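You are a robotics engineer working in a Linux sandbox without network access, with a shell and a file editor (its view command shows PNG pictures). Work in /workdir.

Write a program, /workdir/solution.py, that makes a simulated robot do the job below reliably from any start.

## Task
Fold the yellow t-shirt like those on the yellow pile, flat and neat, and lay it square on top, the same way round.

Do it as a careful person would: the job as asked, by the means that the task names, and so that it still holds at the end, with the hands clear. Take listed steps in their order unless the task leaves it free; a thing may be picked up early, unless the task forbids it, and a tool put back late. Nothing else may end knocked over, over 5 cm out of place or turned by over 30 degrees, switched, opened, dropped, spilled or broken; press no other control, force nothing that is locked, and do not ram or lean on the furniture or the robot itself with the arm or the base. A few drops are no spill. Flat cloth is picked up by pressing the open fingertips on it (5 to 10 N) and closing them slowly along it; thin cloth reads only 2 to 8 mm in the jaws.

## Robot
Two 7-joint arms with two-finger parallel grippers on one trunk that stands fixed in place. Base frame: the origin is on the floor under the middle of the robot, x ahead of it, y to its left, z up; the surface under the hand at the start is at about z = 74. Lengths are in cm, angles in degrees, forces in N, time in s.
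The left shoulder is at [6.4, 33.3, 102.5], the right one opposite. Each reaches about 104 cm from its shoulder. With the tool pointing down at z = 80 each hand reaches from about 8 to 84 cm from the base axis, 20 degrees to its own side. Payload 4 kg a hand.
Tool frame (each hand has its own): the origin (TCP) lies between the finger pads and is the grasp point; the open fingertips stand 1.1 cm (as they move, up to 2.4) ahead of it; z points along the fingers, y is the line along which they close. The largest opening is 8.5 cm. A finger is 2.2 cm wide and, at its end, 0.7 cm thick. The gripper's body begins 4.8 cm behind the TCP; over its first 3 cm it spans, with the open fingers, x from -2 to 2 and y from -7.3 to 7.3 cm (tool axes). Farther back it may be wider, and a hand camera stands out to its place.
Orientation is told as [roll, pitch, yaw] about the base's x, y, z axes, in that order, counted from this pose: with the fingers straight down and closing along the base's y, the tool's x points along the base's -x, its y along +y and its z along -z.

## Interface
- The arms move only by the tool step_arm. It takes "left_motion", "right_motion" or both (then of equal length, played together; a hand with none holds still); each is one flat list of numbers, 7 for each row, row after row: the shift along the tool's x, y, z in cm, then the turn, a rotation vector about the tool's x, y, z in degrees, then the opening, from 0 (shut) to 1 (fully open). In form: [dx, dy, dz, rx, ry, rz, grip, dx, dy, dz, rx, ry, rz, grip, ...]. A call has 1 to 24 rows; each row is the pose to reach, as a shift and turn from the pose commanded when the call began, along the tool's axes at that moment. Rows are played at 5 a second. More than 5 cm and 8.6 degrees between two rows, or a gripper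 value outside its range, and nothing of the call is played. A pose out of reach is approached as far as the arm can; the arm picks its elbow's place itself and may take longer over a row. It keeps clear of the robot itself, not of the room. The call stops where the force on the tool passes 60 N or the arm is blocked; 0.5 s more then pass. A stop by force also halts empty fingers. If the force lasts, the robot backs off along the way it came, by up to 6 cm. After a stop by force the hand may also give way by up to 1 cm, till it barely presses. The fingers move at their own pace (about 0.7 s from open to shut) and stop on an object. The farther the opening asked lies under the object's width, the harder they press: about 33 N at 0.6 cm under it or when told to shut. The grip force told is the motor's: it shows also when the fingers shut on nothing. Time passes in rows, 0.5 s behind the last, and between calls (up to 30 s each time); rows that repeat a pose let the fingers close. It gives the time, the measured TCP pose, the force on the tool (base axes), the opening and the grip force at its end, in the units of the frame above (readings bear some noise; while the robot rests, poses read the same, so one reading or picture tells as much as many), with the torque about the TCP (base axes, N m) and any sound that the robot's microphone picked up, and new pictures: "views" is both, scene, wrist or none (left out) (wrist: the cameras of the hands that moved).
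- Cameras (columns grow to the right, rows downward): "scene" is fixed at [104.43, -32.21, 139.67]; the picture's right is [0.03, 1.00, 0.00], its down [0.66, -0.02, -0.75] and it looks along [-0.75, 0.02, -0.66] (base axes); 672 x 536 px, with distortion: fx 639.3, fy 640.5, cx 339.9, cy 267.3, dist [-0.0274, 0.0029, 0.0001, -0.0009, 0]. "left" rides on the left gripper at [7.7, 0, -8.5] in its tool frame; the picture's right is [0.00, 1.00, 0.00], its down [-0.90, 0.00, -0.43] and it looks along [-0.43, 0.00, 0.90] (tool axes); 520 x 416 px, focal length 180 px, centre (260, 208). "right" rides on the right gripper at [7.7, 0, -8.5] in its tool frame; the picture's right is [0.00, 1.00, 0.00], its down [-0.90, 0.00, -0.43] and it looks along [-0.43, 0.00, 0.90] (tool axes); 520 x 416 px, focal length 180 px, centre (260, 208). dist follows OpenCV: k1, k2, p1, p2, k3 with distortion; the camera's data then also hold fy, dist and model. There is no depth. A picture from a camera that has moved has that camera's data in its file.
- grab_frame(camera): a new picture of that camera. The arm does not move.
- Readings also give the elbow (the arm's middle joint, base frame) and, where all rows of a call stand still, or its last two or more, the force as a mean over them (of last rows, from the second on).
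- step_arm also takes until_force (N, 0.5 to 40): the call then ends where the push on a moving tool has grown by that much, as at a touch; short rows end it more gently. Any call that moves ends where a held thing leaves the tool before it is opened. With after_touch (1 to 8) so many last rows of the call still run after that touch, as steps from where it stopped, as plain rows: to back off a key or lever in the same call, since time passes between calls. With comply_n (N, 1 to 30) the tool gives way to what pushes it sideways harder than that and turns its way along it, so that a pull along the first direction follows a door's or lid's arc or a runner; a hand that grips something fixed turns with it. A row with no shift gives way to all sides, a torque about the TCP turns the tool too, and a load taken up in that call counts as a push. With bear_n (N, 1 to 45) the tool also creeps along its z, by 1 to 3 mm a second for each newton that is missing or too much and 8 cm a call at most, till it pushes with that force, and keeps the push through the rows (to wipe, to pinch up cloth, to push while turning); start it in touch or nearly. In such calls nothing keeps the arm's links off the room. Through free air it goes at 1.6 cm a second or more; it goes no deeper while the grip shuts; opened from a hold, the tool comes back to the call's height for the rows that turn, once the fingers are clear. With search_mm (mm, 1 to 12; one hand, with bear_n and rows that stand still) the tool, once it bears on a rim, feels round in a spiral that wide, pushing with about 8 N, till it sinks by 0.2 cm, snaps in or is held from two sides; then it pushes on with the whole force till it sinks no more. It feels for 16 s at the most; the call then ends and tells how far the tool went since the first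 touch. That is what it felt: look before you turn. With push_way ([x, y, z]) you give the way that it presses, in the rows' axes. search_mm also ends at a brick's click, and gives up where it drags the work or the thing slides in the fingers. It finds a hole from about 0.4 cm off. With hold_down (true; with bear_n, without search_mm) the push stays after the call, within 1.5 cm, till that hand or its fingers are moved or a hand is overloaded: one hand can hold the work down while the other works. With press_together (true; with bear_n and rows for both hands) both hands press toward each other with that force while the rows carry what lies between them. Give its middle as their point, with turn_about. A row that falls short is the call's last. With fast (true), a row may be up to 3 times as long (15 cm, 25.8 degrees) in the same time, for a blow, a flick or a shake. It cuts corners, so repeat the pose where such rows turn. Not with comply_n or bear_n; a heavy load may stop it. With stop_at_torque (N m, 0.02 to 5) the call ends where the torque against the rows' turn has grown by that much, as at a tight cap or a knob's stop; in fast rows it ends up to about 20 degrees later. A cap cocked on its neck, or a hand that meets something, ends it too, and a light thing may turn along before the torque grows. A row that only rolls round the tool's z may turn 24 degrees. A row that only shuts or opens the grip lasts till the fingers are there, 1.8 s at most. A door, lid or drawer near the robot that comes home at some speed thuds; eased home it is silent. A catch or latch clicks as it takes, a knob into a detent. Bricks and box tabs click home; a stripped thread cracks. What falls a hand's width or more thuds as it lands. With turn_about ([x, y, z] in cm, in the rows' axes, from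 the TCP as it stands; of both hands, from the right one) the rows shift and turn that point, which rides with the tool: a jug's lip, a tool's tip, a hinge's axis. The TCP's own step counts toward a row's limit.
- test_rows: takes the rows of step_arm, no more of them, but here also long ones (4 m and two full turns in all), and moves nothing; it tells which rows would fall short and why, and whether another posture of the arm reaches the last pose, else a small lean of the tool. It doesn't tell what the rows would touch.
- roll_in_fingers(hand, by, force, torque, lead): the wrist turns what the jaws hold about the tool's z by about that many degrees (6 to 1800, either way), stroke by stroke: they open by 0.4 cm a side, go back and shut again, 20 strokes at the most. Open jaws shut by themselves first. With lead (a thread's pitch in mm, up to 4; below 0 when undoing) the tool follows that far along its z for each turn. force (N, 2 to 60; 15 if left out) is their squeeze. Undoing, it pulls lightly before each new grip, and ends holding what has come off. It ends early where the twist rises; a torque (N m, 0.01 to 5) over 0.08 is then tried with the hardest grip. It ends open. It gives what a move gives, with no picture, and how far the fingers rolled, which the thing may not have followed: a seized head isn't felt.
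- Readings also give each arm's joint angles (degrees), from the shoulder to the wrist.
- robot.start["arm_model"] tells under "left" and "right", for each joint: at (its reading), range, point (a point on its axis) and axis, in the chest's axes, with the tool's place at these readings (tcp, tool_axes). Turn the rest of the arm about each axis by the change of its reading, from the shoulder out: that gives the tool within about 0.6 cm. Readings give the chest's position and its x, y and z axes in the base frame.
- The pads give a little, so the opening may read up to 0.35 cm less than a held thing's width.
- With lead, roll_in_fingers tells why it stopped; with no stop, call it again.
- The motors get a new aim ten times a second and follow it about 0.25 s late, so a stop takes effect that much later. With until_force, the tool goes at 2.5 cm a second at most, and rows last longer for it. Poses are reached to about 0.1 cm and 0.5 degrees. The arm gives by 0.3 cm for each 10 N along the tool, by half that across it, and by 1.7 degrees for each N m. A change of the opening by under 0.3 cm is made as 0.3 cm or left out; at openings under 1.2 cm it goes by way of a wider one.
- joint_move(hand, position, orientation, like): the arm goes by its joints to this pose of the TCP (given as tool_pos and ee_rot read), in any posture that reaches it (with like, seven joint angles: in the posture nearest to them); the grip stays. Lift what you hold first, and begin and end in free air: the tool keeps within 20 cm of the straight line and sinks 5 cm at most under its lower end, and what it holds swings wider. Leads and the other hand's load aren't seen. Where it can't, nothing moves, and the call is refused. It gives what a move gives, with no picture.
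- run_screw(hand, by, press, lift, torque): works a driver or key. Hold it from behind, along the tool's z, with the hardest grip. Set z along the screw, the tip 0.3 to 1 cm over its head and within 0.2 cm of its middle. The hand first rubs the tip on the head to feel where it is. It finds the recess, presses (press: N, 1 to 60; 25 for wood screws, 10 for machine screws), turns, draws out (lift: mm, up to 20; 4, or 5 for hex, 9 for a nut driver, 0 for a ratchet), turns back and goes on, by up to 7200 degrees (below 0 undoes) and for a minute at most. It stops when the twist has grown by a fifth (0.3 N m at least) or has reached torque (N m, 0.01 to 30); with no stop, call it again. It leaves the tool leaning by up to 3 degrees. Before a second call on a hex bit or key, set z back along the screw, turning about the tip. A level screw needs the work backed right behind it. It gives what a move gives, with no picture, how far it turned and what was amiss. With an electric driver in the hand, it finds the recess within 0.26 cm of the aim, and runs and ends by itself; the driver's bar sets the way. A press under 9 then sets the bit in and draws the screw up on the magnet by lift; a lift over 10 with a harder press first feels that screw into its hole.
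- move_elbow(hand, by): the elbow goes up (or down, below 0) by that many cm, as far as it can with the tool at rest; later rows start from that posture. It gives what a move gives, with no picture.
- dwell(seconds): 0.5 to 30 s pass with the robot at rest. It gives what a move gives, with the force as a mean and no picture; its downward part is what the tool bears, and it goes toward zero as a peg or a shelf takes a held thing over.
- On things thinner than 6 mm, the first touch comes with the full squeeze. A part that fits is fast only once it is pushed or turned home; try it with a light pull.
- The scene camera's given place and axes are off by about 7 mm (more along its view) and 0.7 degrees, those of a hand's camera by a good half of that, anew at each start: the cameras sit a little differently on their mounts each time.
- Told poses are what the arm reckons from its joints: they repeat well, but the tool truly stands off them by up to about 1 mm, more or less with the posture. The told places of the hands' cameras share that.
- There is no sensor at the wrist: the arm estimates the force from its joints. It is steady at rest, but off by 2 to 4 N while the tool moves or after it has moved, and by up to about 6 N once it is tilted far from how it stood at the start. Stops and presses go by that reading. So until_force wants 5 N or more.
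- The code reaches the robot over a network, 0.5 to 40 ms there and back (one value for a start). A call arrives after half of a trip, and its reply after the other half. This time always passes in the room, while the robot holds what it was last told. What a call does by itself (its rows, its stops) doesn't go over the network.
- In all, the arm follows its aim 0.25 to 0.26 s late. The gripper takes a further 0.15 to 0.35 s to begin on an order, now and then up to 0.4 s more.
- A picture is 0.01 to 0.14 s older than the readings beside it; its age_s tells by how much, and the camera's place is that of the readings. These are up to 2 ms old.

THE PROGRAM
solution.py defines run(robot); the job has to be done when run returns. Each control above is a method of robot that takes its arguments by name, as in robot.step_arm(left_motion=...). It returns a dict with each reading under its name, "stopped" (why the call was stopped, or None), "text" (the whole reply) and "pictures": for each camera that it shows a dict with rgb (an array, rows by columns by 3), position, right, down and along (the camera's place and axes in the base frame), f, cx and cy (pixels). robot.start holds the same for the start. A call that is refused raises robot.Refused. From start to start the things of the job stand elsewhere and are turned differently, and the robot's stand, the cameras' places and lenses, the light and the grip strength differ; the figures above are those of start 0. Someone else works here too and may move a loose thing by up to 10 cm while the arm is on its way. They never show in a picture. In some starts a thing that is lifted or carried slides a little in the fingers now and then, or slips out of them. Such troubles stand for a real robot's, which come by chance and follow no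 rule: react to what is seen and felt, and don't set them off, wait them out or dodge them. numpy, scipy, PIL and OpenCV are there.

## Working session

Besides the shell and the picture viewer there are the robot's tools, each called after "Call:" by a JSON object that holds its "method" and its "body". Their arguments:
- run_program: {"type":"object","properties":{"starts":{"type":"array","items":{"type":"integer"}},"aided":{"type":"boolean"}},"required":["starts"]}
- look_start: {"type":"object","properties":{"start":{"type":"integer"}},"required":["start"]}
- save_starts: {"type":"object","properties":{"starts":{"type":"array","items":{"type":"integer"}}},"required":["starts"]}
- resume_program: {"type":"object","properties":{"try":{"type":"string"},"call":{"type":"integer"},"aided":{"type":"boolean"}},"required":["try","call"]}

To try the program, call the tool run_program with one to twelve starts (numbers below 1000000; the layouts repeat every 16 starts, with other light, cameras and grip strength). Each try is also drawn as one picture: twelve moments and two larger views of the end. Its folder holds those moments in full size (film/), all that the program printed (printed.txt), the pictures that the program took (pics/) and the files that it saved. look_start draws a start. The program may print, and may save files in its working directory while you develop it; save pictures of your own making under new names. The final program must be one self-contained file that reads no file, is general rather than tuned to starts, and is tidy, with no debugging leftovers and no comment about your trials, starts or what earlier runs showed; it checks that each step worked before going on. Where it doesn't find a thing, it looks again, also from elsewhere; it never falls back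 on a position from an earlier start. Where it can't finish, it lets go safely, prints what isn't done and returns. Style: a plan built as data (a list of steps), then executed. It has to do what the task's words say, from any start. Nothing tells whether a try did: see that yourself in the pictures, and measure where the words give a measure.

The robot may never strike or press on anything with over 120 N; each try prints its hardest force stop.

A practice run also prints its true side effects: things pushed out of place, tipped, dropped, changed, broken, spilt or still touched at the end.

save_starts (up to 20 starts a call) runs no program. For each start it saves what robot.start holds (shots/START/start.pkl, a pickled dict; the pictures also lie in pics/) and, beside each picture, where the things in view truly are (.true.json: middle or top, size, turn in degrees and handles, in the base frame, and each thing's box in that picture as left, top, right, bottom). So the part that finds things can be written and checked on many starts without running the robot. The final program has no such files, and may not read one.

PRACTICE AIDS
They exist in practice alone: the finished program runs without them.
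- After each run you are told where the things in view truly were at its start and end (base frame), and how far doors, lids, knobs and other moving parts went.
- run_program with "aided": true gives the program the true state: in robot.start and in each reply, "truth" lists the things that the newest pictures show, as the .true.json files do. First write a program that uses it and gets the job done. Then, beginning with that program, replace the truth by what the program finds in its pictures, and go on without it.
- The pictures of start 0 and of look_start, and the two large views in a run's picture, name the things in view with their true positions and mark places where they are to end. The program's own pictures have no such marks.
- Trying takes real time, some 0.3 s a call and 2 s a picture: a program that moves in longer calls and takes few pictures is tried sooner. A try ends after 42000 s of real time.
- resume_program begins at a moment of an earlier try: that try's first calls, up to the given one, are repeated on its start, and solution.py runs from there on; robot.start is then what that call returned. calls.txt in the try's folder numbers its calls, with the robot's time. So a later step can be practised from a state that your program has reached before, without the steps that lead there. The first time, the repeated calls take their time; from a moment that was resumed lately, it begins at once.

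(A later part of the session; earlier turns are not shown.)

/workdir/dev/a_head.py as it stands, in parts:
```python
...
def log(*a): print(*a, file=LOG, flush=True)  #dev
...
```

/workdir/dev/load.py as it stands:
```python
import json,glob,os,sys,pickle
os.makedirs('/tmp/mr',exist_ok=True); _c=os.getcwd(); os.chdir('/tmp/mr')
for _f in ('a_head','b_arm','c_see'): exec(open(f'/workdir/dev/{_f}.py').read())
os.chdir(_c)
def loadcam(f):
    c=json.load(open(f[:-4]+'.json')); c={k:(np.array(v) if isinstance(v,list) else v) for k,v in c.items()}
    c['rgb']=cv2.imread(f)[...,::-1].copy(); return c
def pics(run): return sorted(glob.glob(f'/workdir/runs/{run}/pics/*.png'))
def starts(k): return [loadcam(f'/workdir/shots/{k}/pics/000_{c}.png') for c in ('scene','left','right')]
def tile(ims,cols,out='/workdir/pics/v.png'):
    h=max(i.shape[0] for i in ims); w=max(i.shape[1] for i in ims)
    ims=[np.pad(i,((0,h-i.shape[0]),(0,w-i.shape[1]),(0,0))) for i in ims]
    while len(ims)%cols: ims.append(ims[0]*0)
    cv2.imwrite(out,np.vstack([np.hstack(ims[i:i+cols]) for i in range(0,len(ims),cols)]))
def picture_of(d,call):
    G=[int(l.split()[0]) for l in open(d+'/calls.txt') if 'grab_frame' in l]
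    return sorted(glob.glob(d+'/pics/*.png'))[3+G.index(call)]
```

View /workdir/pics/v.png

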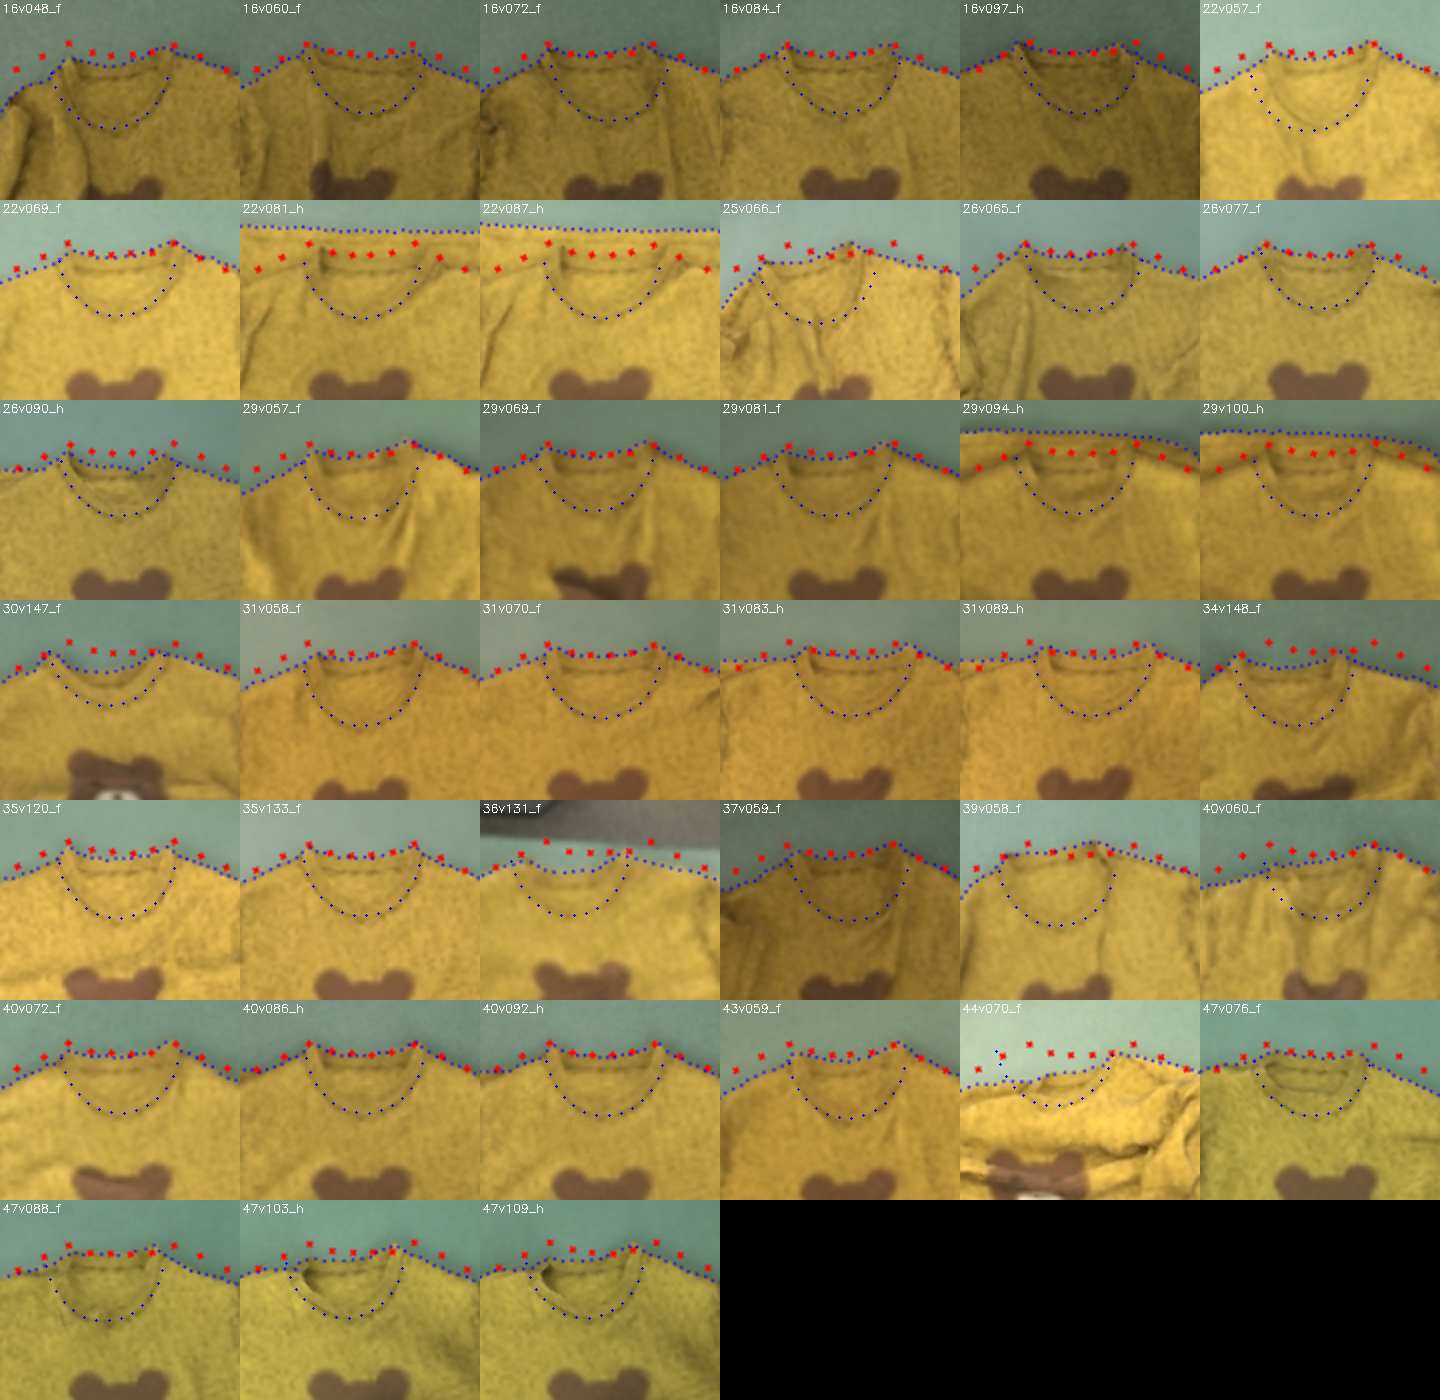

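```bash
cd /workdir; python3 - <<'E'
import re,glob,ast,numpy as np
for d in sorted(glob.glob('runs/012_start*')):
    for l in open(d+'/log.txt'):
        m=re.search(r'\] t=(\S+) pile (\[.*?\]) (\S+) expected.*size (\[.*?\]).*top (\S+) truth (.*)',l)
        if not m: continue
        p=np.array(eval(m.group(2))); a=np.radians(float(m.group(3))); T=eval(m.group(6).replace('np.float64',''))
        T=sorted(T,key=lambda t:-t[0][2]); up=np.array([np.cos(a),np.sin(a)]); r=np.array([up[1],-up[0]])
        print(d[-2:],m.group(1),m.group(4),m.group(5),[(round((np.array(t[0][:2])-p)@r,1),round((np.array(t[0][:2])-p)@up,1),round(t[1]-np.degrees(a),1)) for t in T])
E
grep -A12 "== take the halved" runs/012_start47/log.txt | cut -c1-220; grep -h "truth" runs/012_start47/log.txt | tail -2; grep -A6 "== take the halved" runs/012_start40/log.txt | cut -c1-220
```

```text
34 18.9 [18.3, 22.5] 5.87 [(np.float64(0.3), np.float64(-0.1), np.float64(-0.5)), (np.float64(0.3), np.float64(0.5), np.float64(0.5)), (np.float64(-0.2), np.float64(-0.1), np.float64(-2.5))]
34 34.8 [18.3, 22.5] 5.87 [(np.float64(0.1), np.float64(0.1), np.float64(-1.1)), (np.float64(0.1), np.float64(0.6), np.float64(-0.1)), (np.float64(-0.5), np.float64(0.5), np.float64(-3.1))]
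35 20.0 [17.3, 21.4] 6.2 [(np.float64(0.4), np.float64(-0.2), np.float64(0.1)), (np.float64(1.0), np.float64(0.9), np.float64(1.1)), (np.float64(0.7), np.float64(0.2), np.float64(-1.9))]
35 40.3 [17.3, 21.4] 6.2 [(np.float64(0.3), np.float64(-0.4), np.float64(-1.0)), (np.float64(0.9), np.float64(0.7), np.float64(1.0)), (np.float64(0.6), np.float64(0.6), np.float64(-2.0))]
36 20.7 [17.7, 21.9] 6.18 [(np.float64(-0.9), np.float64(-0.3), np.float64(-0.6)), (np.float64(-1.2), np.float64(0.9), np.float64(0.4)), (np.float64(-1.7), np.float64(0.4), np.float64(-2.6))]
36 43.9 [17.7, 21.9] 6.18 [(np.float64(-0.9), np.float64(-0.1), np.float64(-1.0)), (np.float64(-1.2), np.float64(1.1), np.float64(1.0)), (np.float64(-1.7), np.float64(1.4), np.float64(-3.0))]
37 18.7 [18.3, 22.5] 5.95 [(np.float64(0.2), np.float64(-0.3), np.float64(-1.6)), (np.float64(0.8), np.float64(0.4), np.float64(-0.6)), (np.float64(0.2), np.float64(-0.1), np.float64(-2.6))]
37 35.8 [18.3, 22.5] 5.95 [(np.float64(0.3), np.float64(-0.3), np.float64(-0.8)), (np.float64(0.7), np.float64(0.4), np.float64(0.2)), (np.float64(0.3), np.float64(0.6), np.float64(-2.8))]
39 19.3 [17.8, 21.9] 6.22 [(np.float64(-0.4), np.float64(-0.3), np.float64(-0.3)), (np.float64(0.2), np.float64(0.8), np.float64(0.7)), (np.float64(-0.5), np.float64(0.1), np.float64(-1.3))]
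39 34.9 [17.8, 21.9] 6.22 [(np.float64(-0.3), np.float64(-0.2), np.float64(0.1)), (np.float64(0.1), np.float64(0.8), np.float64(1.1)), (np.float64(-0.7), np.float64(0.7), np.float64(-2.9))]
40 20.6 [17.7, 21.9] 6.2 [(np.float64(0.1), np.float64(-0.1), np.float64(-0.9)), (np.float64(0.3), np.float64(1.0), np.float64(0.1)), (np.float64(-0.0), np.float64(0.3), np.float64(-2.9))]
40 47.8 [17.7, 21.9] 6.2 [(np.float64(0.1), np.float64(-0.2), np.float64(-0.9)), (np.float64(0.3), np.float64(1.0), np.float64(0.1)), (np.float64(-0.3), np.float64(0.2), np.float64(-1.9))]
40 206.5 [17.7, 21.9] 6.2 [(np.float64(0.1), np.float64(-0.3), np.float64(-0.7)), (np.float64(0.3), np.float64(0.9), np.float64(0.3)), (np.float64(-0.3), np.float64(0.1), np.float64(-1.7))]
41 18.9 [17.9, 22.1] 5.79 [(np.float64(-0.2), np.float64(-1.1), np.float64(-0.1)), (np.float64(-0.1), np.float64(0.1), np.float64(0.9)), (np.float64(-0.5), np.float64(-0.6), np.float64(-2.1))]
41 47.3 [17.9, 22.1] 5.79 [(np.float64(-0.0), np.float64(-1.1), np.float64(-0.7)), (np.float64(-0.1), np.float64(0.1), np.float64(0.3)), (np.float64(-0.2), np.float64(-0.5), np.float64(-1.7))]
41 65.7 [17.9, 22.1] 5.79 [(np.float64(-0.0), np.float64(-0.8), np.float64(-1.2)), (np.float64(-0.3), np.float64(0.4), np.float64(0.8)), (np.float64(-0.3), np.float64(0.8), np.float64(-1.2))]
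42 13.4 [18.1, 22.4] 6.01 [(np.float64(-0.2), np.float64(-0.6), np.float64(-0.9)), (np.float64(0.5), np.float64(0.4), np.float64(0.1)), (np.float64(-0.1), np.float64(-0.2), np.float64(-1.9))]
43 18.1 [18.1, 22.4] 5.96 [(np.float64(-0.0), np.float64(-0.1), np.float64(-1.3)), (np.float64(-0.0), np.float64(0.5), np.float64(-0.3)), (np.float64(-0.6), np.float64(-0.1), np.float64(-2.3))]
43 34.2 [18.1, 22.4] 5.96 [(np.float64(-0.1), np.float64(0.0), np.float64(-1.5)), (np.float64(-0.2), np.float64(0.7), np.float64(-0.5)), (np.float64(-0.8), np.float64(0.6), np.float64(-3.5))]
44 15.8 [17.7, 21.8] 6.11 [(np.float64(-0.1), np.float64(-1.1), np.float64(-0.5)), (np.float64(0.4), np.float64(-0.1), np.float64(0.5)), (np.float64(0.1), np.float64(-0.8), np.float64(-2.5))]
44 34.8 [17.7, 21.8] 6.11 [(np.float64(-0.1), np.float64(-0.9), np.float64(-0.7)), (np.float64(0.3), np.float64(0.1), np.float64(0.3)), (np.float64(-0.2), np.float64(0.1), np.float64(-2.7))]
46 17.6 [17.8, 22.1] 6.15 [(np.float64(-0.1), np.float64(-0.9), np.float64(-1.2)), (np.float64(0.4), np.float64(-0.1), np.float64(0.8)), (np.float64(-0.0), np.float64(-0.7), np.float64(-2.2))]
47 19.0 [17.8, 21.9] 6.23 [(np.float64(-0.3), np.float64(-1.1), np.float64(-0.1)), (np.float64(-0.3), np.float64(-0.4), np.float64(0.9)), (np.float64(-0.9), np.float64(-1.0), np.float64(-2.1))]
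47 42.4 [17.8, 21.9] 6.23 [(np.float64(-0.7), np.float64(-0.9), np.float64(-0.7)), (np.float64(-0.8), np.float64(-0.3), np.float64(1.3)), (np.float64(-1.3), np.float64(-0.9), np.float64(-1.7))]
47 238.4 [17.8, 21.9] 6.23 [(np.float64(-0.5), np.float64(-0.9), np.float64(-1.0)), (np.float64(-0.5), np.float64(-0.4), np.float64(1.0)), (np.float64(-0.9), np.float64(-1.1), np.float64(-1.0))]
47 273.0 [17.8, 21.9] 6.23 [(np.float64(-1.2), np.float64(-1.3), np.float64(-1.9)), (np.float64(-1.2), np.float64(-0.8), np.float64(0.1)), (np.float64(-1.6), np.float64(-1.5), np.float64(-1.9))]
47 301.1 [17.8, 21.9] 6.23 [(np.float64(-1.2), np.float64(-2.0), np.float64(-4.9)), (np.float64(-1.2), np.float64(-1.5), np.float64(-2.9)), (np.float64(-1.6), np.float64(-2.3), np.float64(-4.9))]
47 328.7 [17.8, 21.9] 6.23 [(np.float64(-0.4), np.float64(-0.7), np.float64(1.5)), (np.float64(-0.4), np.float64(-0.1), np.float64(2.5)), (np.float64(-0.5), np.float64(-0.9), np.float64(2.5))]
== take the halved shirt t=238.4 call 107
[109] t=240.5 HALVED near 20.4 far [40.3, 41.3, 41.9, 39.8] sides [15.2, 16.9] crooked 0.11 wrinkles 0.19 print 92
   truth own [[-16.6, 39.3, 0.4], [12.8, 35.6, 0.4], [17.5, 32.5, 0.1], [-18.3, 31.6, 0.1]] neck [[-1.9, 41.7, 0.2]] corners [[15.7, 21.7, 1.2], [17.3, 37.4, 1.2], [-16.6, 39.3, 0.4], [-15.5, 21.1, 0.7]] {'centre': [63.2
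   pinch left at [62.3, -16.4, 75.0] head -41 lean 20 shift 0.0 touch (-0.08, 1.9) F 0.2 5.2 width 0.24 t=255.1
   pinch right at [74.6, -27.2, 74.6] head -41 lean -2 shift 0.0 touch (-0.22, 2.0) F 0.0 5.6 width 0.72 t=255.1
== fold the shirt's sides onto the pile t=255.1 call 115
   held at [[-7.5, 23.1], [-7.5, 39.3]] middle 32.2
[119] zigzag t=260.0 
    l: [47.6, -46.5, 114.1] head -78 lean 58 roll 0 F[1.2, 1.4, -0.1] w0.24 q[50, 50, -18, 38, -8, 39, 27] 
    r: [50.9, -62.2, 114.1] head -78 lean 6 roll 0 F[-0.2, 0.4, 0.4] w0.67 q[-22, 30, 20, 45, -6, 101, -41]
[123] zigzag t=263.6 
    l: [29.3, -50.0, 95.7] head -79 lean 39 roll 15 F[2.0, 0.8, -0.1] w0.24 q[62, 57, -16, 44, -9, 42, 12] 
    r: [32.8, -66.1, 95.7] head -78 lean 0 roll -0 F[1.1, 1.2, 0.5] w0.67 q[-36, 20, 21, 96, -8, 66, -19]
   truth own [[1.0, 8.0, 6.4], [-0.7, 6.6, 6.4], [-1.1, 2.6, 6.3], [3.5, -0.9, 8.1]] neck [[-2.2, 10.2, 6.2]] corners [[8.4, 9.0, 6.9], [-8.9, 9.7, 7.0], [-7.0, -11.2, 7.8], [8.6, -8.5, 7.2]] {'centre': [39.5, -56.0, 81.7], 'top_z': 84.7, 'lies_open': 0.26}
[165] t=328.7 pile [65.4, -53.7] -78.5 expected [65.9, -54.2] size [17.8, 21.9] misfit 0.69 top 6.23 truth [([65.6, -52.9, 79.2], -77.0), ([65.8, -53.5, 77.1], -76.0), ([65.7, -52.7, 75.0], -76.0)]
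== take the halved shirt t=206.5 call 90
[92] t=207.9 HALVED near 20.8 far [40.9, 42.0, 42.7, 40.3] sides [15.8, 16.2] crooked 0.08 wrinkles 0.10 print 89
   truth own [[-15.8, 41.0, 0.4], [15.6, 40.2, 0.2], [20.3, 31.1, 0.1], [-19.8, 30.5, 0.1]] neck [[0.6, 43.0, 0.2]] corners [[15.9, 22.0, 1.4], [19.6, 36.8, 1.5], [-15.8, 41.0, 0.4], [-16.2, 21.8, 0.6]] {'centre': [60.6,
   pinch left at [52.8, 14.2, 75.3] head -1 lean 40 shift 0.0 touch (-0.22, 3.2) F 0.6 9.3 width 0.51 t=224.3
   pinch right at [70.4, 13.9, 74.9] head -1 lean 18 shift 0.0 touch (-0.24, 3.1) F 1.7 5.4 width 0.71 t=224.3
== fold the shirt's sides onto the pile t=224.3 call 98
   held at [[-7.5, 23.3], [-7.5, 40.9]] middle 32.3
```

```bash
cd /workdir; for s in 22 29 31; do echo == $s; grep -A9 "== take the halved" runs/009_start$s/log.txt | grep "pinch\|held" | cut -c1-160; grep -A1 "ON PILE" runs/009_start$s/log.txt | cut -c1-330; done; grep -n "LINE\b.*=\|ZIGZAG =" dev/old9/d_job.py; grep -A14 "def stack" dev/old9/d_job.py; grep -A1 "ON PILE" runs/012_start47/log.txt | cut -c1-330; python3 dev/ann2.py 009 stacked 3 1.6 22 29 31
```

```text
== 22
   pinch left at [57.9, -39.5, 75.3] head -25 lean 40 shift 1.0 touch (-0.08, 2.5) F -0.7 3.5 width 0.49 t=202.6
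   pinch right at [73.6, -35.0, 74.7] head 15 lean 10 shift 0.0 touch (-0.04, -0.2) F -2.2 4.4 width 0.27 t=202.6
   held at [[-8.8, 26.1], [-8.4, 41.5]] middle 34.2
[107] t=219.1 ON PILE x [-12.1, 9.7] y [-11.3, 11.0] half [9.5, 11.7] print off -0.6 -0.2 wrinkles 0.14 overlap [-0.9, 1.1]
   truth own [[-7.3, 9.4, 5.9], [-2.7, 9.4, 6.7], [-2.9, -3.9, 6.3], [-0.2, -3.6, 6.9]] neck [[0.8, 7.6, 8.0]] corners [[9.3, -8.6, 9.4], [7.4, 9.7, 6.6], [-10.1, 9.0, 5.1], [-11.4, -11.0, 7.2]] {'centre': [41.4, -53.9, 81.8], 'top_z': 86.1, 'lies_open': 0.26}
== 29
   pinch left at [58.6, -25.1, 75.1] head -18 lean 30 shift 0.0 touch (-0.16, 0.7) F -1.8 4.3 width 0.29 t=215.6
   pinch right at [75.3, -31.0, 74.4] head 73 lean 10 shift 2.9 touch (-0.29, 2.0) F 0.2 6.6 width 0.58 t=215.6
   held at [[-8.4, 24.7], [-8.1, 39.6]] middle 33.6
[120] t=233.1 ON PILE x [-11.3, 10.2] y [-12.8, 10.5] half [9.5, 11.8] print off -0.1 -0.2 wrinkles 0.50 overlap [-0.0, -0.2]
   truth own [[-9.7, 9.2, 5.0], [0.9, 6.8, 6.4], [-1.8, -0.7, 6.3], [2.8, 0.7, 8.0]] neck [[-0.5, 7.5, 7.2]] corners [[8.1, -11.4, 9.0], [6.6, 10.0, 7.4], [-11.7, 8.4, 5.2], [-7.9, -11.0, 8.6]] {'centre': [37.4, -62.5, 81.7], 'top_z': 84.7, 'lies_open': 0.27}
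== 31
   pinch left at [65.0, -12.5, 75.0] head -42 lean 20 shift 0.0 touch (-0.07, 0.6) F 0.3 4.3 width 0.3 t=201.2
   pinch right at [77.3, -24.6, 74.4] head 49 lean 6 shift 1.6 touch (0.15, 3.6) F -0.4 5.3 width 0.34 t=201.2
   held at [[-8.4, 23.7], [-7.7, 39.3]] middle 32.5
[109] t=219.1 ON PILE x [-11.0, 9.9] y [-12.4, 10.9] half [9.4, 11.8] print off -1.3 0.3 wrinkles 0.29 overlap [-0.9, -0.2]
   truth own [[-5.3, 7.3, 6.4], [-3.8, 2.4, 7.1], [-0.5, -0.0, 6.3], [-0.2, 2.5, 8.5]] neck [[0.4, 9.1, 6.7]] corners [[8.0, 8.6, 6.9], [-9.7, 8.5, 6.0], [-7.4, -11.4, 7.7], [6.7, -8.7, 8.8]] {'centre': [41.3, -54.9, 82.2], 'top_z': 86.4, 'lies_open': 0.26}
337:LINE = 1.3 - WIDTH / 2                          # the halved shirt is carried along this line
338:ZIGZAG = [(-2, 35), (WIDTH - 1.2, WIDTH - 1.5), (8.5, 10.5)]
603:        self.pinch({"left": Grip(shirt.at(LINE - 0.8, near + 1.9), shirt.up, [heading_of(planned["left"]) + turn]), "right": right}, rest=0.6)
    def stack(self):
        """Lays the hanging shirt on the pile in a zigzag, which folds both of its sides under."""
        near, _, far = self.edges
        ends = {hand: self.pile.at(LINE, self.shirt.own(self.tip(hand)[:2])[1] - (near + far) / 2) for hand in HANDS}
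        log('   held at', r1([self.shirt.own(self.tip(h)[:2]) for h in HANDS]), 'middle', round((near + far) / 2, 1))  #dev
        self.lay(ends, self.pile.right, ZIGZAG, V['rest'], LAYING, self.top, 2.5)
        self.picture('scene')  #dev
        self.let_go({"left": -V['lsweep'] * self.pile.right, "right": V['rsweep'] * self.pile.up if V['step'] else -V['lsweep'] * self.pile.right})

    def check_stack(self):
        pile, (near, _, far) = self.pile, self.edges
        view = self.pile_view(self.measure_pile(pile), pile.origin, self.top + 1)
        self.overlap, self.pile = np.array(pile.own(self.pile.origin)), pile
        x, y = pile.own(view.rim)
        px, py = pile.own(view.grid.xy[view.print]) if view.face_up else (np.zeros(1), np.zeros(1))
[131] t=273.0 ON PILE x [-8.5, 9.1] y [-10.8, 11.2] half [9.4, 11.6] overhang -0.3 print off -1.0 0.6 wrinkles 0.47 overlap [0.6, 0.3]
   truth own [[0.7, 8.0, 6.4], [-0.7, 6.7, 6.4], [-1.1, 2.6, 6.3], [3.1, -0.8, 9.1]] neck [[-2.8, 10.3, 6.5]] corners [[7.5, 9.2, 8.0], [-8.8, 9.6, 7.4], [-7.0, -11.1, 8.0], [7.3, -8.6, 10.0]] {'centre': [39.8, -55.9, 82.0], 'top_z': 86.0, 'lies_open': 0.25}
--
[150] t=301.1 ON PILE x [-8.5, 9.4] y [-10.7, 11.5] half [9.4, 11.6] overhang -0.0 print off -0.3 0.9 wrinkles 0.40 overlap [0.5, 1.2]
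   truth own [[1.0, 8.0, 6.4], [-0.7, 6.6, 6.4], [-1.1, 2.6, 6.3], [3.5, -0.9, 8.1]] neck [[-2.2, 10.2, 6.2]] corners [[8.4, 9.0, 6.9], [-8.9, 9.7, 7.0], [-7.0, -11.2, 7.8], [8.6, -8.5, 7.2]] {'centre': [39.5, -56.0, 81.7], 'top_z': 84.7, 'lies_open': 0.26}
3
```

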